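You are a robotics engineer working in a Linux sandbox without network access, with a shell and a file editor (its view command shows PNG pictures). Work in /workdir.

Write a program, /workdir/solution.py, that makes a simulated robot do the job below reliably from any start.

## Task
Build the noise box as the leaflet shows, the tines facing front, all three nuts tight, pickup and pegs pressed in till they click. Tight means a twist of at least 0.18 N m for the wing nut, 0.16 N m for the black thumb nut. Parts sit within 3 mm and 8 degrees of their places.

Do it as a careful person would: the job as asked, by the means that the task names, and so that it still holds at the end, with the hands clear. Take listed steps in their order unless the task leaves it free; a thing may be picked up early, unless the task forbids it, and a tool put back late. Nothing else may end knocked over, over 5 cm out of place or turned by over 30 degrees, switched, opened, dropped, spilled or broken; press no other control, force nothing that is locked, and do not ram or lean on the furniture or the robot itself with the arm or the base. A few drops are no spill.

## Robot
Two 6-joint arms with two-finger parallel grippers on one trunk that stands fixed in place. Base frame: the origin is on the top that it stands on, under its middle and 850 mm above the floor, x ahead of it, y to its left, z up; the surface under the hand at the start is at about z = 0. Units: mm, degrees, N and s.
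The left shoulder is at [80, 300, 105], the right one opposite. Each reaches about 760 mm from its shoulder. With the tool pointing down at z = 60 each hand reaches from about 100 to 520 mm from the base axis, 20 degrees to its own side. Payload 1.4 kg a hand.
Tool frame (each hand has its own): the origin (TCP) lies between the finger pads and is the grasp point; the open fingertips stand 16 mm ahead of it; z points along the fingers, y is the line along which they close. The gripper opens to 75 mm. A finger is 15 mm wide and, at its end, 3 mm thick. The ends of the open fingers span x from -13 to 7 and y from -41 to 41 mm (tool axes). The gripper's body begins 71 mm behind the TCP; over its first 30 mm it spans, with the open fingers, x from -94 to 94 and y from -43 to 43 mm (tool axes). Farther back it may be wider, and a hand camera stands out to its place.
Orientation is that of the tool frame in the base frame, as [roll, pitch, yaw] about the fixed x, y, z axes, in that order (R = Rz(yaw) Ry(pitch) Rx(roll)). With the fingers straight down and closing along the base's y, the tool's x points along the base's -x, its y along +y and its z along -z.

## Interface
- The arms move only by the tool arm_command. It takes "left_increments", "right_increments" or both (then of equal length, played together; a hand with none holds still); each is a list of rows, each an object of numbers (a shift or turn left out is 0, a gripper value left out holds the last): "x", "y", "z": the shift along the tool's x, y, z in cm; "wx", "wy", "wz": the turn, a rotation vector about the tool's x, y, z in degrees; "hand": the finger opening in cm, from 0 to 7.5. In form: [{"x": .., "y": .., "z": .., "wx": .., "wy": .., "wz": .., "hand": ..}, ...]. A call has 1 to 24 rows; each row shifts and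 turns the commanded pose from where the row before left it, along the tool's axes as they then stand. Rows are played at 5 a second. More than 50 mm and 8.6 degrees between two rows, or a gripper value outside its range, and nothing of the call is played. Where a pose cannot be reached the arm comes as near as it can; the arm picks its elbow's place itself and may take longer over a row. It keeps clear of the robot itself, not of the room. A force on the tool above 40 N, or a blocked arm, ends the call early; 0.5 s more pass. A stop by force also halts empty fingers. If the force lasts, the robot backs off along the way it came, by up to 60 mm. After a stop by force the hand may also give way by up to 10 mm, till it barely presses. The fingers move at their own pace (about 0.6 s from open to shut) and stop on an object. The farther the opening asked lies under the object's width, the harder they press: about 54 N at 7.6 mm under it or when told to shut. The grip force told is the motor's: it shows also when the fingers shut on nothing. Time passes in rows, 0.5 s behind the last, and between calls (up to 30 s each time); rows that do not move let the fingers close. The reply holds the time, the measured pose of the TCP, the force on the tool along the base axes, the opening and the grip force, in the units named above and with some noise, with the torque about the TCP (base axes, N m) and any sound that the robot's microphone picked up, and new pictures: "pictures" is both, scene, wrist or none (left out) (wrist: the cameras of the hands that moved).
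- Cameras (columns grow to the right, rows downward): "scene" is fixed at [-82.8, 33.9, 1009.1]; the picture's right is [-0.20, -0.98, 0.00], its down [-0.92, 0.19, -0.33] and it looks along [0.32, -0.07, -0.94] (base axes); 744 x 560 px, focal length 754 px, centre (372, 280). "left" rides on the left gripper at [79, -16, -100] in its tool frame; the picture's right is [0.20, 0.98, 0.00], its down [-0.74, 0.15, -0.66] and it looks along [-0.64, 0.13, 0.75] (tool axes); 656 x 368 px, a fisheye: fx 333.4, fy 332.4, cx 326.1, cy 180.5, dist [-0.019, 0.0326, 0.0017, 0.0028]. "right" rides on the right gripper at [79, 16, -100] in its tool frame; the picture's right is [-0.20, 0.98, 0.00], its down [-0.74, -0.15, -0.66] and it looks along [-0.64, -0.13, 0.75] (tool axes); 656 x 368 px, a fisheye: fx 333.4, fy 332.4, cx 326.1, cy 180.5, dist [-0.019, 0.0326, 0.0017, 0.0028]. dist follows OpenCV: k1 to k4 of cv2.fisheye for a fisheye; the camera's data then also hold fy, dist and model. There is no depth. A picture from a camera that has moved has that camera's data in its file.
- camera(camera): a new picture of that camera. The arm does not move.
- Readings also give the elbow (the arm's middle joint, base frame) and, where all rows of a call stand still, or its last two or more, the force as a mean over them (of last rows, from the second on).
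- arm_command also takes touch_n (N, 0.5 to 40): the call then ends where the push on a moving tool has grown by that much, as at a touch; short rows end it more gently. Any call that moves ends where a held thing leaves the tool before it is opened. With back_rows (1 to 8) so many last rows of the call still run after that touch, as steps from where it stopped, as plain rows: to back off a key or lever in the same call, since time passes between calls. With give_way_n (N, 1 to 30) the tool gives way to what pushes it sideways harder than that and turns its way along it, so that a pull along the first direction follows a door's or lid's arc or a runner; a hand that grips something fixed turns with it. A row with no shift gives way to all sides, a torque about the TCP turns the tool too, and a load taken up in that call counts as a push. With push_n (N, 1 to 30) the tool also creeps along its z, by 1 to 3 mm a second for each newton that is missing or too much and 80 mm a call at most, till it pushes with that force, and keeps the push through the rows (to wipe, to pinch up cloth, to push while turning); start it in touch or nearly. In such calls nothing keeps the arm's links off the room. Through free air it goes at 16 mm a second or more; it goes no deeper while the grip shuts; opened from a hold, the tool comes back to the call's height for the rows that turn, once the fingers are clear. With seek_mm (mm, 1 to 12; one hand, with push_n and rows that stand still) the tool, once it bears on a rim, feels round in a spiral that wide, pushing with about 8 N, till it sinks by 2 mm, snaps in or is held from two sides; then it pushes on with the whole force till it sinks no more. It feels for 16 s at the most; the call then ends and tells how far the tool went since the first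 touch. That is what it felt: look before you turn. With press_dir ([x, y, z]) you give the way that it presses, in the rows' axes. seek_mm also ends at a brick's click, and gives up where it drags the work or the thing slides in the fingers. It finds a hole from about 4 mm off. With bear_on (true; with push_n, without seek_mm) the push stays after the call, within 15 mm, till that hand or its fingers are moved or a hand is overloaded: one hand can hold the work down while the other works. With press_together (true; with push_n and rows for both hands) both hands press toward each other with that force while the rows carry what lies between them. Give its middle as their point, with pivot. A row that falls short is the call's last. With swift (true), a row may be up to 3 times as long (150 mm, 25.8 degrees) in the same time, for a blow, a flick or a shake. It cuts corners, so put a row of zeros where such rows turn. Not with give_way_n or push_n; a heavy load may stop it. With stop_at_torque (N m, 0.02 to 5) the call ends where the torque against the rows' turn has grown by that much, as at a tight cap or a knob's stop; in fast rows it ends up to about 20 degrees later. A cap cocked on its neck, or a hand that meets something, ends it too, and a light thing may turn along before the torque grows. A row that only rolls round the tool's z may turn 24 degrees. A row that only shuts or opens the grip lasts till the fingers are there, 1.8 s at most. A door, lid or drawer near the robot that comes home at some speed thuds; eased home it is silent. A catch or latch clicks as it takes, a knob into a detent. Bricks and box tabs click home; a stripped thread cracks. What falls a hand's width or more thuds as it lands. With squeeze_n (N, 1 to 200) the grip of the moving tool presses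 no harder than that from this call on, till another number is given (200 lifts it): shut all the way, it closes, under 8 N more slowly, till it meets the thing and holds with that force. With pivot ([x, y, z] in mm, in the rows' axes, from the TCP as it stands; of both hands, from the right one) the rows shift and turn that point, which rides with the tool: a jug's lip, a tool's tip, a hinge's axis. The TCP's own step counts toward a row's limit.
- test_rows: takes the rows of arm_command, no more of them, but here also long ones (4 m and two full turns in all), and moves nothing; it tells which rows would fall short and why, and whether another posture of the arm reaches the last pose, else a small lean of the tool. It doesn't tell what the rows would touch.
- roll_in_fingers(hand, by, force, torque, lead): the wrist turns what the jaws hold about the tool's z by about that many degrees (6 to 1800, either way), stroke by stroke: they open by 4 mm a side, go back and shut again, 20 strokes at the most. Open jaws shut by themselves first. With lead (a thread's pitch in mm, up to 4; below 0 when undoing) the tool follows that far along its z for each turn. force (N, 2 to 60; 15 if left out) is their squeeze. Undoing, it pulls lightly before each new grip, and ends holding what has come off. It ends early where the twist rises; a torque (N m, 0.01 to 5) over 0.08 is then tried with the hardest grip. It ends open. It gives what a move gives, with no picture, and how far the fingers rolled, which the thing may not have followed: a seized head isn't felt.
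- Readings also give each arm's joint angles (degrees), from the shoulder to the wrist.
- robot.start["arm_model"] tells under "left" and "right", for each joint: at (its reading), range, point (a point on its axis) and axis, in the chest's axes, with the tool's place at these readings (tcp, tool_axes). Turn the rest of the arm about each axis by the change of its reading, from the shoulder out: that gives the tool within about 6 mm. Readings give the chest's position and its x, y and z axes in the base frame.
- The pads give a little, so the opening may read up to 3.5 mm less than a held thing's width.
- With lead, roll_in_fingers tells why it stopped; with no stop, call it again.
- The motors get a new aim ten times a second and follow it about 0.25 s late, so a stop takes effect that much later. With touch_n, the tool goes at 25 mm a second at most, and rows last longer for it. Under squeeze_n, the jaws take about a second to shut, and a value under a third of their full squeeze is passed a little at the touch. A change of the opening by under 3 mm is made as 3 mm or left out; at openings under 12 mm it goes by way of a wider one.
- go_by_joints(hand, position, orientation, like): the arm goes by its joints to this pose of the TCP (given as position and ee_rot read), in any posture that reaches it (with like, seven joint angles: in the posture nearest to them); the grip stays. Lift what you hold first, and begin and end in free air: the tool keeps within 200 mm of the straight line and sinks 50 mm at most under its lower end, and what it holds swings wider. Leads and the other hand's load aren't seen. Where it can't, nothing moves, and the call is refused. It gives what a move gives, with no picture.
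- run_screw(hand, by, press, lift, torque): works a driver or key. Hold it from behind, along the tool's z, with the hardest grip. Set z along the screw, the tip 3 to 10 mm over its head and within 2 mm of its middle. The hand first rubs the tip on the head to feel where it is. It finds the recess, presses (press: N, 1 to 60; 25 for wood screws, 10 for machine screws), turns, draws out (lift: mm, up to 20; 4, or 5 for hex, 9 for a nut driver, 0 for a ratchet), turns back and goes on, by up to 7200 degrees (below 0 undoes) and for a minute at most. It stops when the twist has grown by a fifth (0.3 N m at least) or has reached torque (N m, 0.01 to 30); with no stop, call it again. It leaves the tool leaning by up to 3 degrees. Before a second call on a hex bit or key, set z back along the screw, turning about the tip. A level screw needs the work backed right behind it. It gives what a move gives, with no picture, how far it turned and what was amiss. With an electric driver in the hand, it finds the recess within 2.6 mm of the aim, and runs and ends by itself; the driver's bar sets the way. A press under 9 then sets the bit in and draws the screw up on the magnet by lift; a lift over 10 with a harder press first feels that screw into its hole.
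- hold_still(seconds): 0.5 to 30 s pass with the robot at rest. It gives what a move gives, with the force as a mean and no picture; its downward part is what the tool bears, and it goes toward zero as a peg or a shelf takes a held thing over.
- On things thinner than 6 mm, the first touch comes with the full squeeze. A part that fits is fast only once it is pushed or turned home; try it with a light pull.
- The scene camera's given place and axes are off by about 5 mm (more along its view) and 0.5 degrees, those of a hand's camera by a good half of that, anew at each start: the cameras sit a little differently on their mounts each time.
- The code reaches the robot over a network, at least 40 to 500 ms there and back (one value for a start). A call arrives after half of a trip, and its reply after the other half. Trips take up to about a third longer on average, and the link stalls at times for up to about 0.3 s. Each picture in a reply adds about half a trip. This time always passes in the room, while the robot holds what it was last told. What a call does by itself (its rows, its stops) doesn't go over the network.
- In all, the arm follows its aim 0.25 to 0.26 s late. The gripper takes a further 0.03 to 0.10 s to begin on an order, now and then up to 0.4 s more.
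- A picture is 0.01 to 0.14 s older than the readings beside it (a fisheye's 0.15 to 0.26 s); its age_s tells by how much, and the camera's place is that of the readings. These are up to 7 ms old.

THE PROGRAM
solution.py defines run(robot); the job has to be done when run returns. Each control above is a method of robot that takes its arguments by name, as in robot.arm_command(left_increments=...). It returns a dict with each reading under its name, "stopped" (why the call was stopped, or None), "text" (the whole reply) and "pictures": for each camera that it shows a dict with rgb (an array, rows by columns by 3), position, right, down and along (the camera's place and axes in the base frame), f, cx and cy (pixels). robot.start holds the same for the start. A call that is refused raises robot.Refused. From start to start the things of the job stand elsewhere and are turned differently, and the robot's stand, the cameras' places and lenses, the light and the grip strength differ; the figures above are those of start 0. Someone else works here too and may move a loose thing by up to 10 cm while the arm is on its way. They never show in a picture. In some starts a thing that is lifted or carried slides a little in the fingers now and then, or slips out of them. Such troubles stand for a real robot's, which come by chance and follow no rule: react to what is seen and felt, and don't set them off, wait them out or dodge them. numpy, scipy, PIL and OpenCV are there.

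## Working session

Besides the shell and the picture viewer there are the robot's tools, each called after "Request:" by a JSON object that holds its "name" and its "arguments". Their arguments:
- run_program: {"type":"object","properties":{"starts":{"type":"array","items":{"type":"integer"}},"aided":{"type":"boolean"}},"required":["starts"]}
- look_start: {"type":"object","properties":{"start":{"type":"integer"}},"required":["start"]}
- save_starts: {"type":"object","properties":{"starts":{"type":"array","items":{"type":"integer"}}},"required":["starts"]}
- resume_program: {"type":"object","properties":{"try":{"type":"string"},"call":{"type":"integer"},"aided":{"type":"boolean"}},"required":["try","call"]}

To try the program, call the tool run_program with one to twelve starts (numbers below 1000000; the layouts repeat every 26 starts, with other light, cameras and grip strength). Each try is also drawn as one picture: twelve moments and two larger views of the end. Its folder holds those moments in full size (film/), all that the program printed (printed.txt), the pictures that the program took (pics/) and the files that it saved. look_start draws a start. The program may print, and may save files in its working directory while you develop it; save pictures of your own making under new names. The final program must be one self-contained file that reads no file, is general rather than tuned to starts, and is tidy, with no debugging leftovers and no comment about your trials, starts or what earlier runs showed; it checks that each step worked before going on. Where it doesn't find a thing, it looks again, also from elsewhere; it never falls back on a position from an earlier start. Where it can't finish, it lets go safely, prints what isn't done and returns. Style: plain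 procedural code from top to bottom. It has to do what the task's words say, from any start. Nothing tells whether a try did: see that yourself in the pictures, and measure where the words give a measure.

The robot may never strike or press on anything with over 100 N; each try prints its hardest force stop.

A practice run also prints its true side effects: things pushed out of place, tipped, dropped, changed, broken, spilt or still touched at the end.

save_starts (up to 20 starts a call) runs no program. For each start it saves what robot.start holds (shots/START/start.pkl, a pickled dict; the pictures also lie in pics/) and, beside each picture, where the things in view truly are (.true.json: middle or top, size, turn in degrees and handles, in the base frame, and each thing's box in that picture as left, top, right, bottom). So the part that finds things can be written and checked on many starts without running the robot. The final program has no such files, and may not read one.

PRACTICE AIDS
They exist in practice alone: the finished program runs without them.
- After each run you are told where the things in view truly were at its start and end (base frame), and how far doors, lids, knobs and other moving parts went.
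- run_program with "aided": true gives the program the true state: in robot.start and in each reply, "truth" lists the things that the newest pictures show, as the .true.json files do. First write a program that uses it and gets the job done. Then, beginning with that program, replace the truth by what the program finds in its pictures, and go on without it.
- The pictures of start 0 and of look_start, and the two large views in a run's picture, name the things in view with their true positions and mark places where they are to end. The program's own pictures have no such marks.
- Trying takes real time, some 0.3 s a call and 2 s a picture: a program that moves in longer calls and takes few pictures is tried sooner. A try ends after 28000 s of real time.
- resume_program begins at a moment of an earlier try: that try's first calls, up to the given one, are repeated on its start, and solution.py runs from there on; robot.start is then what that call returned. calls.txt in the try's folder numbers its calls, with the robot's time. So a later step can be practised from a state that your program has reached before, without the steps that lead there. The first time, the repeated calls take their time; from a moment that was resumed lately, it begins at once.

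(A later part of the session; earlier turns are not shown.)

Request:
{"name": "run_program", "arguments": {"starts": [3,13,6,17], "aided": true}}

```text
start 3: the program crashed; ended at 3388 s after 1244 calls; force stops 0; side effects: none; picture: runs/018_start3/film.png
truly, at the start (base frame, mm): noise box body middle [232.0, 4.0, 55.0], turned -98.0 degrees; walnut bridge middle [408.0, -264.0, 5.0], turned -112.0 degrees; tine comb middle [404.0, 125.0, 5.0], turned -71.0 degrees; long black sleeve middle [89.0, -121.0, 15.0], turned -70.0 degrees; large bell middle [217.0, -316.0, 12.0], turned -125.0 degrees; short white sleeve middle [231.0, -246.0, 11.0], turned -97.0 degrees; small bell middle [339.0, -266.0, 10.0], turned -88.0 degrees; wing nut middle [417.0, 24.0, 9.0], turned -34.0 degrees; wing nut middle [402.0, -62.0, 9.0], turned 11.0 degrees; orange pickup middle [409.0, -145.0, 11.0], turned -88.0 degrees; black thumb nut middle [363.0, -166.0, 5.0], turned -82.0 degrees; short spring peg middle [239.0, 231.0, 36.0], turned -86.0 degrees; long spring peg middle [279.0, 277.0, 50.0], turned -86.0 degrees; red tone peg middle [192.0, 272.0, 35.0], turned -86.0 degrees; yellow tone peg middle [282.0, 233.0, 43.0], turned -86.0 degrees; green tone peg middle [195.0, 228.0, 51.0], turned -86.0 degrees
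truly, at the end (base frame, mm): noise box body middle [224.0, 22.0, 55.0], turned -85.0 degrees; walnut bridge middle [205.0, 88.0, 48.0], turned -85.0 degrees; tine comb middle [181.0, 86.0, 58.0], turned -85.0 degrees; long black sleeve middle [89.0, -121.0, 15.0], turned -70.0 degrees; large bell middle [217.0, -316.0, 12.0], turned -125.0 degrees; short white sleeve middle [231.0, -246.0, 11.0], turned -97.0 degrees; small bell middle [339.0, -266.0, 10.0], turned -88.0 degrees; wing nut middle [227.0, 102.0, 50.0], turned -88.0 degrees; wing nut middle [188.0, 33.0, 52.0], turned -118.0 degrees; orange pickup middle [409.0, -145.0, 11.0], turned -88.0 degrees; black thumb nut middle [363.0, -166.0, 5.0], turned -82.0 degrees; short spring peg middle [239.0, 231.0, 36.0], turned -86.0 degrees; long spring peg middle [279.0, 277.0, 50.0], turned -86.0 degrees; red tone peg middle [192.0, 272.0, 35.0], turned -86.0 degrees; yellow tone peg middle [282.0, 233.0, 43.0], turned -86.0 degrees; green tone peg middle [195.0, 228.0, 51.0], turned -86.0 degrees
  !! call 356 arm_command stopped in row 7 (left hand): the torque grew by the amount asked; the commanded pose is now the measured one []
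  !! call 453 arm_command stopped in row 15 (right hand): the held thing left the tool; the commanded pose is now the measured one []
  !! call 511 arm_command stopped in row 4 (right hand): the held thing left the tool; the commanded pose is now the measured one []
REFUSED camera no such camera
Traceback (most recent call last):
  File "/workdir/dev/exp6.py", line 8, in run
    try: lib.mount(name); break
         ~~~~~~~~~^^^^^^
  File "/workdir/dev/lib.py", line 1162, in mount
    look_at_mounted(hand, name, (0.1, 0.1, 1.5, 0.5, 0.5, 0.5))
    ~~~~~~~~~~~~~~~^^^^^^^^^^^^^^^^^^^^^^^^^^^^^^^^^^^^^^^^^^^^
  File "/workdir/dev/lib.py", line 1055, in look_at_mounted
    picture = snap(hand)
  File "/workdir/dev/dbg.py", line 11, in g
    n = LOG['R'].n; r = f(*a, **k); after(r, LOG['R'].n - n, *a, **k); return r
                        ~^^^^^^^^^
  File "/workdir/dev/lib.py", line 683, in snap
    return prepare(session['robot'].camera(camera=camera)['pictures'][camera])
                   ~~~~~~~~~~~~~~~~~~~~~~~^^^^^^^^^^^^^^^
  File "/workdir/dev/rec.py", line 13, in call
    try: r = getattr(s.robot, name)(**kw)
             ~~~~~~~~~~~~~~~~~~~~~~^^^^^^
Refused: no such camera

start 13: the program crashed; ended at 1183 s after 437 calls; force stops 0; side effects: nb box is still touched; nb pickup is still touched; picture: runs/018_start13/film.png
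truly, at the start (base frame, mm): noise box body middle [203.0, -24.0, 55.0], turned -98.0 degrees; walnut bridge middle [452.0, -285.0, 5.0], turned -84.0 degrees; tine comb middle [367.0, 68.0, 5.0], turned -113.0 degrees; long black sleeve middle [201.0, -206.0, 15.0], turned -85.0 degrees; large bell middle [233.0, -297.0, 12.0], turned -99.0 degrees; short white sleeve middle [325.0, -134.0, 11.0], turned -89.0 degrees; small bell middle [329.0, -280.0, 10.0], turned -57.0 degrees; wing nut middle [392.0, -52.0, 9.0], turned 1.0 degrees; wing nut middle [384.0, -143.0, 9.0], turned 2.0 degrees; orange pickup middle [339.0, -84.0, 11.0], turned -92.0 degrees; black thumb nut middle [367.0, -197.0, 5.0], turned -111.0 degrees; short spring peg middle [240.0, 208.0, 36.0], turned -68.0 degrees; long spring peg middle [264.0, 265.0, 50.0], turned -68.0 degrees; red tone peg middle [183.0, 232.0, 35.0], turned -68.0 degrees; yellow tone peg middle [281.0, 225.0, 43.0], turned -68.0 degrees; green tone peg middle [199.0, 192.0, 51.0], turned -68.0 degrees
truly, at the end (base frame, mm): noise box body middle [202.0, -23.0, 55.0], turned -98.0 degrees; walnut bridge middle [200.0, 46.0, 48.0], turned 81.0 degrees; tine comb middle [176.0, 50.0, 57.0], turned -99.0 degrees; long black sleeve middle [201.0, -206.0, 15.0], turned -85.0 degrees; large bell middle [233.0, -297.0, 12.0], turned -99.0 degrees; short white sleeve middle [325.0, -134.0, 11.0], turned -89.0 degrees; small bell middle [329.0, -280.0, 10.0], turned -57.0 degrees; wing nut middle [204.0, 75.0, 70.0], turned 1.0 degrees; wing nut middle [196.0, 16.0, 70.0], turned 123.0 degrees; orange pickup middle [171.0, -33.0, 44.0], turned -68.0 degrees; black thumb nut middle [367.0, -197.0, 5.0], turned -111.0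 degrees; short spring peg middle [240.0, 208.0, 36.0], turned -68.0 degrees; long spring peg middle [264.0, 265.0, 50.0], turned -68.0 degrees; red tone peg middle [183.0, 232.0, 35.0], turned -68.0 degrees; yellow tone peg middle [281.0, 225.0, 43.0], turned -68.0 degrees; green tone peg middle [199.0, 192.0, 51.0], turned -68.0 degrees
FAILED the left wing nut is not seen
  !! call 226 arm_command stopped in row 14 (left hand): the torque grew by the amount asked; the commanded pose is now the measured one []
  !! call 236 arm_command stopped in row 3 (left hand): the torque grew by the amount asked; the commanded pose is now the measured one []
  !! call 377 arm_command stopped in row 17 (right hand): the torque grew by the amount asked; the commanded pose is now the measured one []
  !! call 387 arm_command stopped in row 3 (right hand): the torque grew by the amount asked; the commanded pose is now the measured one []
REFUSED arm_command 32 is not a number from 1 to 30
Traceback (most recent call last):
  File "/workdir/dev/exp6.py", line 8, in run
    try: lib.mount(name); break
         ~~~~~~~~~^^^^^^
  File "/workdir/dev/lib.py", line 1157, in mount
    if press(hand, force):
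       ~~~~~^^^^^^^^^^^^^
  File "/workdir/dev/dbg.py", line 11, in g
    n = LOG['R'].n; r = f(*a, **k); after(r, LOG['R'].n - n, *a, **k); return r
                        ~^^^^^^^^^
  File "/workdir/dev/lib.py", line 1073, in press
    reply = note(session['robot'].arm_command(**{hand + '_increments': [{'z': 0.0}] * 12}, push_n=force,
                 ~~~~~~~~~~~~~~~~~~~~~~~~~~~~^^^^^^^^^^^^^^^^^^^^^^^^^^^^^^^^^^^^^^^^^^^^^^^^^^^^^^^^^^^
  File "/workdir/dev/rec.py", line 13, in call
    try: r = getattr(s.robot, name)(**kw)
             ~~~~~~~~~~~~~~~~~~~~~~^^^^^^
Refused: 32 is not a number from 1 to 30

start 6: the program crashed; ended at 1257 s after 533 calls; force stops 0; side effects: none; picture: runs/018_start6/film.png
truly, at the start (base frame, mm): noise box body middle [272.0, 15.0, 55.0], turned -90.0 degrees; walnut bridge middle [431.0, -280.0, 5.0], turned -90.0 degrees; tine comb middle [449.0, 58.0, 5.0], turned -89.0 degrees; long black sleeve middle [264.0, -177.0, 15.0], turned -119.0 degrees; large bell middle [166.0, -298.0, 12.0], turned -84.0 degrees; short white sleeve middle [196.0, -204.0, 11.0], turned -65.0 degrees; small bell middle [338.0, -284.0, 10.0], turned -104.0 degrees; wing nut middle [402.0, -33.0, 9.0], turned -7.0 degrees; wing nut middle [463.0, -25.0, 9.0], turned 36.0 degrees; orange pickup middle [383.0, -163.0, 11.0], turned -70.0 degrees; black thumb nut middle [272.0, -279.0, 5.0], turned -130.0 degrees; short spring peg middle [363.0, 203.0, 36.0], turned -75.0 degrees; long spring peg middle [392.0, 258.0, 51.0], turned -75.0 degrees; red tone peg middle [309.0, 234.0, 35.0], turned -75.0 degrees; yellow tone peg middle [406.0, 214.0, 43.0], turned -75.0 degrees; green tone peg middle [321.0, 191.0, 51.0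], turned -75.0 degrees
truly, at the end (base frame, mm): noise box body middle [272.0, 16.0, 55.0], turned -91.0 degrees; walnut bridge middle [435.0, -280.0, 5.0], turned -91.0 degrees; tine comb middle [441.0, 124.0, 5.0], turned -88.0 degrees; long black sleeve middle [243.0, -69.0, 58.0], turned -63.0 degrees; large bell middle [166.0, -298.0, 12.0], turned -84.0 degrees; short white sleeve middle [196.0, -204.0, 11.0], turned -65.0 degrees; small bell middle [338.0, -284.0, 10.0], turned -104.0 degrees; wing nut middle [260.0, 54.0, 70.0], turned 148.0 degrees; wing nut middle [261.0, 114.0, 70.0], turned 152.0 degrees; orange pickup middle [383.0, -163.0, 11.0], turned -70.0 degrees; black thumb nut middle [272.0, -279.0, 5.0], turned -130.0 degrees; short spring peg middle [363.0, 203.0, 36.0], turned -75.0 degrees; long spring peg middle [394.0, 257.0, 50.0], turned -77.0 degrees; red tone peg middle [309.0, 234.0, 35.0], turned -75.0 degrees; yellow tone peg middle [406.0, 214.0, 43.0], turned -75.0 degrees; green tone peg middle [321.0, 191.0, 51.0], turned -75.0 degrees
FAILED the left wing nut is not seen
  !! call 284 arm_command stopped in row 10 (left hand): the torque grew by the amount asked; the commanded pose is now the measured one []
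  !! call 442 arm_command stopped in row 12 (right hand): the torque grew by the amount asked; the commanded pose is now the measured one []
  !! call 459 arm_command stopped in row 3 (right hand): the torque grew by the amount asked; the commanded pose is now the measured one []
FAILED the pickup is not seen
FAILED the pickup is not seen
FAILED the large bell is not seen
FAILED the large bell is not seen
FAILED the white sleeve is not seen
FAILED the white sleeve is not seen
FAILED the small bell is not seen
FAILED the small bell is not seen
FAILED the thumb nut is not seen
FAILED the thumb nut is not seen
Traceback (most recent call last):
  File "/workdir/dev/exp6.py", line 8, in run
    try: lib.mount(name); break
         ~~~~~~~~~^^^^^^
  File "/workdir/dev/lib.py", line 1147, in mount
    hand = pick(name)
  File "/workdir/dev/lib.py", line 990, in pick
    follow(hand, [joints_for(hand, shift(0, 0, 22) @ things[name] @ grip)], 80)
    ~~~~~~^^^^^^^^^^^^^^^^^^^^^^^^^^^^^^^^^^^^^^^^^^^^^^^^^^^^^^^^^^^^^^^^^^^^^
  File "/workdir/dev/lib.py", line 603, in follow
    path = np.array([arms[hand]['q'], *corners])
ValueError: setting an array element with a sequence. The requested array has an inhomogeneous shape after 1 dimensions. The detected shape was (2,) + inhomogeneous part.

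start 17: the program ran to its end; ended at 262 s after 148 calls; force stops 0; side effects: nb comb is still touched; picture: runs/018_start17/film.png
truly, at the start (base frame, mm): noise box body middle [215.0, -33.0, 55.0], turned -108.0 degrees; walnut bridge middle [386.0, -333.0, 5.0], turned -76.0 degrees; tine comb middle [398.0, 61.0, 5.0], turned -97.0 degrees; long black sleeve middle [137.0, -235.0, 15.0], turned -115.0 degrees; large bell middle [217.0, -289.0, 12.0], turned -65.0 degrees; short white sleeve middle [224.0, -211.0, 11.0], turned -98.0 degrees; small bell middle [319.0, -341.0, 10.0], turned -93.0 degrees; wing nut middle [414.0, -38.0, 9.0], turned -46.0 degrees; wing nut middle [388.0, -122.0, 9.0], turned 14.0 degrees; orange pickup middle [387.0, -196.0, 11.0], turned -97.0 degrees; black thumb nut middle [296.0, -228.0, 5.0], turned -99.0 degrees; short spring peg middle [268.0, 231.0, 36.0], turned -54.0 degrees; long spring peg middle [277.0, 293.0, 50.0], turned -54.0 degrees; red tone peg middle [206.0, 240.0, 35.0], turned -54.0 degrees; yellow tone peg middle [303.0, 257.0, 43.0], turned -54.0 degrees; green tone peg middle [232.0, 205.0, 51.0], turned -54.0 degrees
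truly, at the end (base frame, mm): noise box body middle [215.0, -33.0, 55.0], turned -108.0 degrees; walnut bridge middle [383.0, -335.0, 5.0], turned -76.0 degrees; tine comb middle [204.0, 57.0, 75.0], turned -108.0 degrees; long black sleeve middle [137.0, -235.0, 15.0], turned -115.0 degrees; large bell middle [217.0, -289.0, 12.0], turned -65.0 degrees; short white sleeve middle [224.0, -211.0, 11.0], turned -98.0 degrees; small bell middle [319.0, -341.0, 10.0], turned -93.0 degrees; wing nut middle [414.0, -38.0, 9.0], turned -46.0 degrees; wing nut middle [388.0, -122.0, 9.0], turned 14.0 degrees; orange pickup middle [387.0, -196.0, 11.0], turned -97.0 degrees; black thumb nut middle [296.0, -228.0, 5.0], turned -99.0 degrees; green tone peg middle [232.0, 205.0, 51.0], turned -54.0 degrees; wooden peg rack middle [255.0, 249.0, 9.0], turned -54.0 degrees; noise box leaflet middle [558.0, -42.0, 133.0], turned -89.0 degrees; glue stick in the gun middle [242.0, 475.0, 15.0], turned -170.0 degrees; fume fan switch middle [454.0, 415.0, 14.0], turned to -12.0 degrees (shut -12.0, open 12.0)
truly, parts that move: fume fan switch turns from -12 (shut) to 12 (open) degrees: -12 at the start, -12 to -12 on the way, -12 at the end
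FAILED the bridge is not seen
FAILED the comb does not go on
```

```bash
cd /workdir; echo S17; sed -n '/before bridge/,$p' runs/018_start17/log.txt | cut -c1-170 | head -42; echo S6; sed -n '/before bridge/,/before left/p' runs/018_start6/log.txt | grep -v "see box\|settle" | cut -c1-170 | head -50
```

```text
S17
[28 58s] STATE 28 before bridge
[28 58s] PLAN bridge ('right', [13.0, 8.6, 16.0, 0.0, 180.0])
[30 65s]  travel right True [-0.7 -0.8 0.7 0.1 -0.1 -0.3]
[31 65s]   see bridge False 0.39 74 [0.2 -0.4 -0.5 -0.2 -0.0 -1.2] grow -0.13
[31 65s] FAILED the bridge is not seen
[32 65s] PLAN bridge ('right', [13.0, 8.6, 16.0, 0.0, 180.0])
[33 68s]  travel right True [-0.8 -0.9 0.6 0.1 -0.0 -0.3]
[34 68s]   see bridge True 0.47 80 [-1.7 -0.0 -1.0 -0.3 0.0 -1.1] grow -0.13
[36 72s]   see bridge True 0.45 105 [3.4 -0.4 -4.7 -1.3 -0.2 0.0] grow -0.58
[37 74s]  glide True [1.3 2.4 -9.2 0.2 -0.3 -0.1]
[38 74s]   see bridge True 0.45 103 [1.5 0.2 -3.1 -1.0 -0.3 0.0] grow -0.41
[48 98s]  settle False 10 [0.8 1.6 -11.1 0.0 0.4 -0.0]
[49 98s]   see bridge True 0.45 105 [0.6 1.3 -2.3 -0.7 -0.2 0.1] grow -0.35
[59 120s]  settle False 10 [0.3 1.4 -12.1 -0.2 -0.8 0.1]
[62 124s]  glide True [-0.9 0.0 -0.7 -0.0 -0.3 -0.0]
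[63 124s]   load False 0.04 9 [-0.2 0.0 -0.1 -0.0 -0.3 -0.0] rel seat [-308.7 -264.9 -20.2 0.4 -0.9 -148.0] open 0.0 F [0.2 0.2 -0.9]
[65 133s]  travel right True [-1.0 2.9 -1.8 -0.0 0.5 1.0]
[66 133s]   see box True 0.93 245 [-0.4 -0.2 -0.6 -0.1 -0.3 0.0] grow 0.02
[66 133s]   load False 0.16 32 [0.0 0.0 0.0 -0.0 0.0 -0.1] rel seat [-3.2 -3.6 42.1 -0.5 -0.3 -1.3] open 0.0 F [-1.2 -1.0 -1.1]
[68 138s]  settle True 2 [-0.1 -0.4 0.8 0.3 -1.0 -0.1]
[69 138s]   see box True 0.94 265 [-0.6 0.1 -0.0 0.0 -0.1 -0.1] grow -0.02
[69 138s]   load False 0.07 15 [-0.0 0.0 -0.0 0.0 -0.0 0.0] rel seat [-0.0 0.3 30.7 0.9 0.6 0.2] open 0.0 F [0.2 -0.4 -0.1]
[71 142s]  settle True 2 [0.2 0.1 -0.0 0.6 -1.0 -0.2]
[72 142s]   see box True 0.95 274 [-0.2 0.2 0.2 0.1 -0.1 -0.1] grow -0.02
[72 142s]   load False 0.14 29 [-0.1 0.0 -0.0 0.0 -0.1 0.0] rel seat [-0.2 0.4 29.5 0.9 0.8 0.2] open 0.0 F [0.3 0.2 0.2]
[75 148s]  settle True 3 [-0.2 -0.4 -0.6 0.5 -0.9 -0.2]
[76 148s]   see box True 0.94 267 [-0.1 -0.0 0.1 0.0 -0.1 -0.1] grow 0.01
[76 148s]   load False 0.11 22 [-0.0 -0.0 -0.0 -0.0 0.0 0.0] rel seat [0.4 -0.1 29.6 0.8 0.7 0.2] open 0.0 F [-0.6 0.1 0.0]
[78 151s]  settle False 2 [0.2 -0.2 -2.0 0.9 -1.1 -0.2]
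[79 151s]   see box True 0.94 272 [-0.1 -0.3 -0.2 0.0 -0.1 -0.1] grow 0.00
[79 151s]   load False 0.15 30 [-0.0 0.0 -0.0 0.0 -0.0 -0.0] rel seat [0.1 0.1 26.6 0.8 1.1 0.3] open 0.0 F [0.5 1.1 0.3]
[81 156s]  settle False 2 [-0.1 -1.6 -0.5 -0.7 -0.5 0.3]
[82 156s]   see box True 0.92 280 [-0.0 0.2 0.2 0.1 -0.1 0.0] grow 0.02
[82 156s]   load False 0.14 29 [0.1 0.1 0.0 0.0 0.1 -0.0] rel seat [1.6 0.5 21.9 0.8 -0.5 -0.3] open 0.0 F [-0.1 0.3 0.3]
[83 160s]  glide True [-0.2 -0.0 -0.0 -0.1 -0.2 0.3]
[84 160s]   see box True 0.94 349 [-0.1 0.4 -0.1 0.1 0.0 0.0] grow -0.05
[84 160s]   load False 0.14 16 [-0.0 -0.0 0.0 -0.0 0.0 -0.0] rel seat [0.0 0.3 -2.9 0.3 -0.1 -0.3] open 0.0 F [0.6 -0.3 -0.2]
[86 162s]   see box True 0.89 345 [-0.1 -0.0 -0.1 0.1 0.0 -0.0] grow -0.00
[86 162s]   mounted bridge False 0.25 44 rel seat [0.0 0.0 -2.9 0.0 0.0 179.7]
[88 165s]   see box True 0.92 280 [-0.3 -1.3 0.1 -0.0 0.0 0.1] grow -0.02
[88 165s]   mounted bridge False 0.17 16 rel seat [0.0 0.0 -2.9 0.0 0.0 179.7]
[88 165s] STATE 88 before comb
S6
[28 57s] STATE 28 before bridge
[28 57s] PLAN bridge ('right', [9.5, 11.6, 8.0, 180.0, 180.0])
[29 63s]  travel right True [-0.9 1.0 -1.8 -0.1 0.7 0.2]
[30 63s]   see bridge True 0.52 84 [-1.5 -0.4 0.2 0.1 0.0 1.4] grow -0.37
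[32 66s]   see bridge False 0.43 98 [-0.2 0.1 0.1 0.2 0.0 0.1] grow -0.47
[33 69s]  glide True [0.0 -1.9 -6.4 -0.1 0.1 -0.4]
[34 69s]   see bridge False 0.38 90 [-0.2 0.2 0.1 0.1 0.0 0.1] grow -0.37
[45 90s]   see bridge False 0.38 88 [0.6 0.4 0.1 0.1 0.0 0.0] grow -0.31
[58 117s]  glide True [0.1 -0.0 3.8 0.1 -0.9 -0.0]
[59 117s]   load False 0.06 11 [-0.1 0.1 0.0 0.1 -0.1 0.0] rel seat [356.5 188.2 -24.6 -2.3 -0.1 -0.3] open 0.0 F [2.0 0.3 -0.4]
[60 123s]  travel right True [2.8 0.5 -4.0 -0.8 -0.2 -0.9]
[61 123s]   load False 0.15 28 [-0.0 0.0 0.0 0.0 -0.1 -0.0] rel seat [-0.9 -1.8 44.7 -0.1 1.1 1.0] open 0.0 F [-0.3 -1.9 -0.5]
[66 131s]   load False 0.16 29 [0.0 0.0 -0.0 0.0 0.0 0.0] rel seat [-0.3 0.5 30.4 -0.0 -0.9 -0.0] open 0.0 F [0.4 1.9 0.7]
[77 149s]   load False 0.15 27 [0.1 -0.0 -0.0 0.0 0.1 0.0] rel seat [-1.3 1.2 29.7 -0.0 -0.8 -0.2] open 0.0 F [-0.2 -0.3 -0.5]
[80 153s]   load False 0.13 23 [0.0 -0.0 -0.0 -0.0 0.1 0.0] rel seat [0.5 -0.2 29.7 -0.4 -1.2 0.1] open 0.0 F [-0.6 0.4 -0.1]
[83 158s]   load False 0.16 30 [-0.0 0.0 0.0 0.0 -0.0 0.0] rel seat [-1.6 0.9 23.4 0.1 -0.1 0.1] open 0.0 F [-0.7 -1.9 -1.6]
[86 163s]   load False 0.07 13 [0.1 0.0 -0.0 -0.0 0.1 0.0] rel seat [-1.3 0.6 17.4 -0.2 -0.6 -0.0] open 0.0 F [0.8 0.9 0.6]
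[87 166s]  glide True [0.2 1.1 6.3 0.8 -0.3 0.2]
[88 166s]   load False 0.00 0 [0.0 0.0 0.0 0.0 0.0 0.0] rel seat [0.9 -0.5 -9.5 -0.3 -0.9 -0.1] open 0.0 F [0.2 -0.2 0.3]
[90 168s]   mounted bridge False 0.12 15 rel seat [0.0 0.0 -9.5 0.0 0.0 -0.1]
[92 172s]   mounted bridge False 0.22 24 rel seat [0.0 0.0 -9.5 0.0 0.0 -0.1]
[92 172s] STATE 92 before comb
[92 172s] PLAN comb ('left', [10.4, 8.9, 0.0, 0.0, 0.0])
[93 178s]  travel right True [5.5 -2.4 2.1 -0.4 -0.9 -0.4]
[94 183s]  travel left True [-1.2 -2.7 -4.8 0.5 0.5 0.1]
[95 183s]   see comb True 0.94 546 [0.3 -0.1 0.2 0.1 -0.2 -1.9] grow 0.13
[97 186s]   see comb False 0.14 95 [-1.4 -0.8 -0.5 -0.1 -0.0 0.7] grow -0.16
[98 189s]  glide True [0.4 -2.4 0.4 0.1 -0.1 0.0]
[99 189s]   see comb False 0.14 113 [-1.8 -0.7 0.0 -0.0 -0.1 0.6] grow -0.25
[109 205s]   see comb False 0.14 111 [-1.6 -0.6 0.1 -0.0 -0.1 0.6] grow -0.25
[113 212s]  glide True [1.4 -1.0 3.3 -0.2 -0.3 0.0]
[114 212s]   load False 0.06 30 [-0.1 0.0 0.0 -0.0 -0.1 -0.0] rel seat [21.4 211.8 -34.4 -0.1 0.2 0.7] open 0.0 F [-0.9 0.6 -0.6]
[115 217s]  travel left True [-1.2 -1.4 2.0 -0.1 0.1 0.5]
[116 217s]   load False 0.06 34 [0.1 0.1 -0.0 -0.0 0.2 -0.1] rel seat [-1.7 1.0 26.7 -0.1 0.3 -0.5] open 0.0 F [0.0 0.1 1.2]
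[119 222s]   load False 0.03 18 [0.0 0.0 -0.0 0.0 0.0 0.0] rel seat [0.2 0.0 22.1 -0.8 0.5 0.2] open 0.0 F [-0.1 0.2 -0.3]
[121 224s]   load False 0.03 18 [0.1 0.0 -0.0 0.0 0.1 -0.0] rel seat [0.1 0.1 19.9 -1.0 0.8 -0.0] open 0.0 F [0.1 -0.1 -0.4]
[123 226s]   load False 0.03 14 [0.1 0.0 -0.0 0.0 0.1 -0.0] rel seat [0.1 0.0 19.5 -1.1 0.9 0.0] open 0.0 F [-0.6 0.0 0.0]
[125 230s]   load False 0.03 15 [0.0 0.0 0.0 -0.0 -0.0 -0.0] rel seat [0.0 -0.0 14.6 -0.4 -0.0 -0.0] open 0.0 F [1.9 -1.1 0.4]
[128 234s]   load False 0.03 16 [-0.1 -0.0 0.0 -0.0 -0.1 0.0] rel seat [0.3 0.2 10.8 -0.7 0.4 0.2] open 0.0 F [0.2 0.4 0.6]
[129 238s]  glide True [-0.1 -0.6 1.2 -0.0 -0.3 -0.3]
[130 238s]   load False 0.04 22 [-0.0 0.0 -0.0 -0.0 -0.1 -0.0] rel seat [-0.4 -0.4 -4.4 -0.3 -0.0 0.2] open 0.0 F [0.2 -0.4 0.3]
[132 240s]   mounted comb False 0.03 24 rel seat [0.0 0.0 -4.4 0.0 0.0 0.2]
[134 243s]   mounted comb False 0.04 26 rel seat [0.0 0.0 -4.4 0.0 0.0 0.2]
[134 243s] STATE 134 before left wing nut
```

```bash
cd /workdir; ls; ls src dev runs; wc -l src/*.py; cat src/a_geometry.py src/b_shapes.py src/c_parts.py
```

```text
dev
pics
runs
shots
solution.py
src
start0
v
dev:
E.pkl
__pycache__
allF.pkl
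base.py
build.py
cam.py
dbg.py
exp1.py
exp2.py
exp3.py
exp4.py
exp5.py
exp6.py
f1.py
f2.py
f3.py
f4.py
f5.py
f6.py
f7.py
fit0.py
g.pkl
g1.pkl
g1.py
g2.py
g3.py
k1.py
k2.py
kin.py
lib.py
p1.py
p1a.txt
p1b.txt
p2.py
p3.py
par.py
r1.py
rec.py
sheet.py
show.py
sub.py
t1.py
t1.txt
t10.py
t2.py
t2.txt
t3.py
t4.py
t5.py
t6.py
t7.py
t8.py
t9.py
tn.py
tru.py
views.pkl
vis.py
z1.py
z2.py

runs:
003_start9
004_start0
005_start0
006_start0
007_start0
007_start11
007_start5
007_start7
008_start5
009_start5
010_start5
011_start12
011_start2
011_start7
012_start5
012_start7
013_start0
014_start3
014_start7
015_start3
015_start7
016_start3
017_start13
017_start7
018_start13
018_start17
018_start3
018_start6

src:
a_geometry.py
b_shapes.py
c_parts.py
d_vision.py
e_belief.py
f_motion.py
g_planning.py
h_seeing.py
i_steps.py
  167 src/a_geometry.py
   45 src/b_shapes.py
  107 src/c_parts.py
  122 src/d_vision.py
  116 src/e_belief.py
  128 src/f_motion.py
  176 src/g_planning.py
   82 src/h_seeing.py
  223 src/i_steps.py
 1166 total
"""Builds the noise box with two soft arms, guided by the cameras on the hands.

Lengths are in mm and angles in degrees. A pose is a 4 x 4 matrix. "Read" poses are those that the motors report;
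all other poses are true ones, from a model of the arms that is corrected with every picture.
"""
import itertools

import cv2
import numpy as np
from scipy.linalg import block_diag
from scipy.spatial import ConvexHull
from scipy.spatial.distance import cdist
from scipy.spatial.transform import Rotation

# ---------------------------------------------------------------- poses

def rx(a):
    c, s = np.cos(np.radians(a)), np.sin(np.radians(a))
    return np.array([[1, 0, 0], [0, c, -s], [0, s, c]])


def ry(a):
    c, s = np.cos(np.radians(a)), np.sin(np.radians(a))
    return np.array([[c, 0, s], [0, 1, 0], [-s, 0, c]])


def rz(a):
    c, s = np.cos(np.radians(a)), np.sin(np.radians(a))
    return np.array([[c, -s, 0], [s, c, 0], [0, 0, 1]])


def pose(R=np.eye(3), p=(0, 0, 0)):
    T = np.eye(4)
    T[:3, :3], T[:3, 3] = R, p
    return T


def shift(x, y, z):
    return pose(p=(x, y, z))


def inverse(T):
    return pose(T[:3, :3].T, -T[:3, :3].T @ T[:3, 3])


def place(T, points):
    return np.asarray(points) @ T[:3, :3].T + T[:3, 3]


def twist(v):
    """The pose of a shift v[:3] and a rotation vector v[3:]."""
    return pose(cv2.Rodrigues(np.radians(v[3:6]))[0], v[:3])


def untwist(T):
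    return np.r_[T[:3, 3], Rotation.from_matrix(T[:3, :3]).as_rotvec(degrees=True)]


def gap(A, B):
    """The shift and turn from pose A to pose B, along the base axes."""
    return untwist(pose(B[:3, :3] @ A[:3, :3].T, B[:3, 3] - A[:3, 3]))


def yaw_of(T):
    return np.degrees(np.arctan2(T[1, 0], T[0, 0]))


def wrap(angle, period=360):
    return (angle + period / 2) % period - period / 2


def length(v):
    return np.linalg.norm(v, axis=-1)


# ---------------------------------------------------------------- arm kinematics

SIDE = {'left': 1.0, 'right': -1.0}
JOINT_LOW = np.array([-148.0, -88, 2, -88, 2, -118])
JOINT_HIGH = np.array([173.0, 118, 175, 88, 178, 118])
JOINT_AXIS = (2, 1, 1, 1, 0, 2)
LINK_MASSES = ((1, 1.3, (0, 0, 132)), (2, 1.0, (122, 0, 50)), (3, 0.45, (10, 0, -50)), (4, 0.4, (0, 0, -15)),
               (5, 0.7, (-10, 0, -90)))


def link_poses(hand, q):
    """The poses of the six links and of the tool."""
    s = SIDE[hand]
    steps = (pose(rz(-s * q[0]), (60, 300 * s, 0)), pose(ry(q[1]), (20, 0, 105)), pose(ry(q[2] - 90), (0, 0, 264)),
             pose(ry(q[3] - 90), (245, 0, 60)), pose(rx(s * (q[4] - 90)), (0, 0, -74)), pose(rz(s * q[5])),
             pose(ry(180), (-44, 0, -166.2)))
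    return np.array(list(itertools.accumulate(steps, np.matmul)))


def joint_axes(hand, links):
    s = SIDE[hand]
    return links[range(6), :3, JOINT_AXIS] * np.array([-s, 1, 1, 1, s, s])[:, None]


def jacobian(hand, links, point):
    """How a point that rides on the tool shifts, and the tool turns, for a degree of each joint."""
    axes = joint_axes(hand, links)
    return np.hstack([np.radians(np.cross(axes, point - links[:6, :3, 3])), axes]).T


def gravity_torques(hand, q):
    links = link_poses(hand, q)
    axes, torques = joint_axes(hand, links), np.zeros(6)
    for link, mass, centre in LINK_MASSES:
        arm = place(links[link], centre) - links[:link + 1, :3, 3]
        torques[:link + 1] += (axes[:link + 1, 1] * arm[:, 0] - axes[:link + 1, 0] * arm[:, 1]) * mass * 0.00981
    return torques


def solve_joints(hand, T):
    """The joint angles at which the tool is read at T, elbow up; None beyond the arm's length."""
    s = SIDE[hand]
    wrist = T @ inverse(pose(ry(180), (-44, 0, -166.2)))
    x, y, z = wrist[:3, 3] - (60, 300 * s, 105)
    azimuth = np.degrees(np.arctan2(y, x))
    pitch, lean, roll = Rotation.from_matrix(rz(-azimuth) @ wrist[:3, :3]).as_euler('YXZ', degrees=True)
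    out, up = np.hypot(x, y) - 20 + 74 * np.sin(np.radians(pitch)), z + 74 * np.cos(np.radians(pitch))
    span, forearm = np.hypot(out, up), np.hypot(245, 60)
    if not 60 < span < 264 + forearm - 4:
        return None
    shoulder = np.arctan2(out, up) - np.arccos((264 ** 2 + span ** 2 - forearm ** 2) / (2 * 264 * span))
    slope = np.degrees(np.arctan2(60, 245) - np.arctan2(up - 264 * np.cos(shoulder), out - 264 * np.sin(shoulder)))
    shoulder = np.degrees(shoulder)
    return np.array([-s * azimuth, shoulder, slope - shoulder + 90, pitch - slope + 90, 90 + s * lean, s * roll])


# ---------------------------------------------------------------- cameras

def project(picture, points):
    """The pixels of points in the camera's frame."""
    x, y, z = np.moveaxis(points, -1, 0)
    if 'dist' in picture:
        r = np.hypot(x, y) + 1e-6
        angle, k = np.arctan2(r, z), picture['dist']
        a2 = np.minimum(angle * angle, 2.5)
        scale = angle * (1 + a2 * (k[0] + a2 * (k[1] + a2 * (k[2] + a2 * k[3])))) / r
    else:
        scale = 1 / np.maximum(z, 1e-3)
    return np.stack([picture['cx'] + picture['f'] * scale * x,
                     picture['cy'] + picture.get('fy', picture['f']) * scale * y], -1)


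def rays(picture, pixels):
    """The directions of pixels in the camera's frame."""
    x = (pixels[..., 0] - picture['cx']) / picture['f']
    y = (pixels[..., 1] - picture['cy']) / picture.get('fy', picture['f'])
    r = np.hypot(x, y) + 1e-9
    angle = np.arctan(r)
    if 'dist' in picture:
        k = picture['dist']
        for _ in range(8):
            a2 = angle * angle
            angle = r / (1 + a2 * (k[0] + a2 * (k[1] + a2 * (k[2] + a2 * k[3]))))
    return np.stack([np.sin(angle) * x / r, np.sin(angle) * y / r, np.cos(angle)], -1)


def sample(image, pixels):
    """The image's values at an array of pixels (two axes of them); zero outside."""
    pixels = pixels.astype(np.float32)
    return cv2.remap(image, pixels[..., 0], pixels[..., 1], cv2.INTER_LINEAR)


# ---------------------------------------------------------------- shapes

def block(x0, x1, y0, y1, z0, z1):
    return np.array(list(itertools.product((x0, x1), (y0, y1), (z0, z1))), float)


def ring(x, y, z, radius, count=24):
    a = np.arange(count) * 2 * np.pi / count
    return np.stack([x + radius * np.cos(a), y + radius * np.sin(a), np.full(count, float(z))], 1)


def turned(profile, x=0, y=0, count=24):
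    """The corners of a turned body, from the (radius, height) pairs of its profile."""
    return np.vstack([ring(x, y, z, radius, count) for radius, z in profile])


def circle(x, y, z, radius):
    return ring(x, y, z, radius, 48)[np.arange(49) % 48]


def make_shape(solids, lines=(), facing=(0, 0, 1), step=0.5):
    """A thing made of convex solids, with lines drawn on faces that look one way, and points along all its edges."""
    planes, edges = [], []
    for corners in solids:
        hull = ConvexHull(corners)
        faces = hull.equations
        planes.append(faces[np.unique(faces.round(4), axis=0, return_index=True)[1]])
        for i, k in itertools.product(range(len(faces)), range(3)):
            j = hull.neighbors[i, k]
            bend = faces[i, :3] @ faces[j, :3]
            if j > i and bend < 0.9999:
                edges.append(np.r_[corners[np.delete(hull.simplices[i], k)].ravel(), faces[i, :3], faces[j, :3],
                                   bend < 0.6])
    for line in lines:
        edges += [np.r_[a, b, facing, facing, 1] for a, b in zip(line, line[1:])]
    edges = np.array(edges)
    span = edges[:, 3:6] - edges[:, :3]
    counts = np.ceil(length(span) / step).astype(int)
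    which = np.repeat(np.arange(len(edges)), counts)
    fraction = np.concatenate([(np.arange(n) + 0.5) / n for n in counts])
    return {'solids': solids, 'planes': planes, 'points': edges[which, :3] + fraction[:, None] * span[which],
            'steps': (span / counts[:, None])[which], 'face_a': edges[which, 6:9], 'face_b': edges[which, 9:12],
            'crease': edges[which, 12] > 0, 'rank': np.arange(len(which)) * 0.618034 % 1}


# ---------------------------------------------------------------- the kit and the room

# The box's frame lies on its top, with x to the right and y to the back. A part's frame lies under its middle.
BOX_TOP, STUD_TIP, POST_TIP = 43.0, 27.5, 75.5
STUDS, POST, RECESS = ((-98, -12), (-38, -12)), (86, -28), (14, -30)
SOCKETS = {'red peg': -108, 'yellow peg': -74, 'green peg': -40, 'blue peg': -6, 'short spring': 52, 'long spring': 100}
SOCKET_ROW = 54
PEG_LENGTHS = {'red peg': 58, 'yellow peg': 74, 'green peg': 90, 'blue peg': 106, 'short spring': 60, 'long spring': 88}
STAND_HOLES = [(x, y, 6) for y in (-44, 0, 44) for x in (-22, 22)]
TIPS = shift(1, 0, 16)
WING = ((7, 0.5), (15.6, 8.3), (15.9, 14), (13.1, 16.6), (9.3, 15.5), (5.7, 8.5))


def box_shape():
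    bolts = [turned([(2.9, 0), (2.9, tip - 2.8), (1.7, tip)], *spot, 16)
             for spot, tip in zip((*STUDS, POST), (STUD_TIP, STUD_TIP, POST_TIP))]
    marks = [circle(x, SOCKET_ROW, 0, radius) for x in SOCKETS.values() for radius in ((5.6, 2.8), (6.6, 3.85))[x > 0]]
    return make_shape([block(-130, 130, -80, 80, -15, 0), block(-129.7, 129.7, -79.7, 79.7, -40, -15), *bolts],
                      [circle(*RECESS, 0, 17.17), *marks], step=1.0)


def round_shape(profile, hole, marks=(), count=32):
    rings = [(hole, profile[-1][1]), *marks]
    return make_shape([turned(profile, count=count)], [circle(0, 0, z, radius) for radius, z in rings])


def bar_shape(width, height, extras=()):
    return make_shape([block(-43.8, 43.8, -width / 2, width / 2, 0, height), *extras],
                      [circle(x, 0, height, 3.35) for x in (-30, 30)])


def wing_nut_shape():
    wings = [np.array([(side * x, y, z) for x, z in WING for y in (-1.5, 1.5)]) for side in (1, -1)]
    return make_shape([turned([(6.9, 0), (6.6, 8.7)]), *wings], [circle(0, 0, 8.7, 3.1)])


def peg_shape(name):
    top = PEG_LENGTHS[name]
    if 'spring' in name:
        return make_shape([turned([(7.8, 19), (7.8, top)]), turned([(8.2, 12), (8.2, 19)]), turned([(3.5, 0), (3.5, 12)])])
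    return make_shape([turned([(5.9, top - 15.7), (7.5, top - 14), (7.5, top - 2), (5.3, top + 0.2)]),
                       turned([(1.5, 25), (1.5, top - 15.7)], count=12), turned([(6.5, 12), (6.5, 22.7), (3.3, 25)]),
                       turned([(2.5, 0), (2.5, 12)], count=12)])


def finger_edges(opening):
    edge = np.array([(7.1, 22.9, -47.85), (7.35, 7.4, -11.4), (6.9, 2.8, 16), (6.9, 0, 16), (-4.9, 0, 15.9),
                     (-23.7, 0.4, -5.85), (-46.3, 2.1, -30.85)])
    return make_shape([], [(edge + (0, opening / 2, 0)) * (1, side, 1) for side in (1, -1)], (0, 0, -1))


def gripper_shape(opening):
    knuckle = [(7.4, 0, -11), (7.4, 7.4, -11), (-28, 0, -11), (-28, 6, -11)]
    tip = [(7, 0, 16), (-5, 0, 16), (7, 3, 16), (-5, 3, 16)]
    root = [(7.4, 0, -71), (7.4, 26, -55), (7.4, 26, -71), (-85, 0, -71), (-85, 20, -71)]
    fingers = [(np.array(knuckle + end) + (0, opening / 2, 0)) * (1, side, 1) for end in (tip, root) for side in (1, -1)]
    return make_shape([*fingers, block(-94, -5, -60, 60, -101, -68)], step=50)


SHAPES = {
    'box': box_shape(),
    'stand': make_shape([block(-44, 44, -66, 66, 0, 18)], step=1.0),
    'leaflet': make_shape([np.array([(x, y, z) for x in (-210, 210) for y, z in ((0, 0), (148.5, 257), (297, 0))])], step=2.0),
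    'bridge': bar_shape(19.6, 9.5),
    'comb': bar_shape(17.7, 8.8, [block(14 * k - 39.1, 14 * k - 30.9, 5 * k - 57.1, -8.8, 7.7, 8) for k in range(6)]),
    'left wing nut': wing_nut_shape(),
    'right wing nut': wing_nut_shape(),
    'pickup': round_shape([(16.8, 0), (17, 18.7), (15, 20.8)], 15),
    'black sleeve': round_shape([(7.25, 0), (7.25, 30)], 3.1),
    'large bell': round_shape([(28, 0), (28, 8.2), (26.9, 13), (23.7, 18.5), (17.1, 22.5), (7, 24.1)], 3.3, count=48),
    'white sleeve': round_shape([(7.25, 0), (7.25, 22)], 3.1),
    'small bell': round_shape([(22, 0), (22, 8.9), (19.7, 12), (15.6, 16), (12.4, 18.5), (6.8, 20)], 3.3, [(22, 8.9)], 48),
    'thumb nut': round_shape([(11.7, 0), (11.7, 9.9)], 3.1),
    **{name: peg_shape(name) for name in PEG_LENGTHS},
}

# Where each part ends in the box's frame, in the leaflet's order.
SEATS = {
    'bridge': (-68, -12, 0), 'comb': (-68, -12, 10), 'left wing nut': (*STUDS[0], 19), 'right wing nut': (*STUDS[1], 19),
    'pickup': (*RECESS, -10), 'black sleeve': (*POST, 0), 'large bell': (*POST, 10), 'white sleeve': (*POST, 34),
    'small bell': (*POST, 40), 'thumb nut': (*POST, 60), **{name: (x, SOCKET_ROW, -12) for name, x in SOCKETS.items()},
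}

# Where the fingertips hold each part, in its own frame, and how wide it is there.
GRIPS = {
    'bridge': ((0, 0, 2), 20), 'comb': ((-7, -19, 2), 56), 'left wing nut': ((0, 0, 2), 13.4),
    'right wing nut': ((0, 0, 2), 13.4), 'pickup': ((0, 0, 11.5), 33.6), 'black sleeve': ((0, 0, 14), 14),
    'large bell': ((0, 0, 2), 56), 'white sleeve': ((0, 0, 8), 14), 'small bell': ((0, 0, 2), 44),
    'thumb nut': ((0, 0, 2), 23.6), **{name: ((0, 0, top - 17), 15) for name, top in PEG_LENGTHS.items()},
}

# How far up inside a bell its hole begins.
CROWNS = {'large bell': 20, 'small bell': 16}

ROOM = make_shape([block(-300, 900, -520, -420, 0, 900), block(690, 800, -500, 800, 0, 900), block(430, 800, 350, 700, 0, 300),
                   turned([(55, 0), (55, 60)]), turned([(35, 0), (35, 900)])], step=100)

things = {}
mounted = {}


def layout():
    """The pose of every thing that is known and is not in a hand."""
    box = landmark('box')
    return {'box': box, **things, **{name: box @ T for name, T in mounted.items()}}
```

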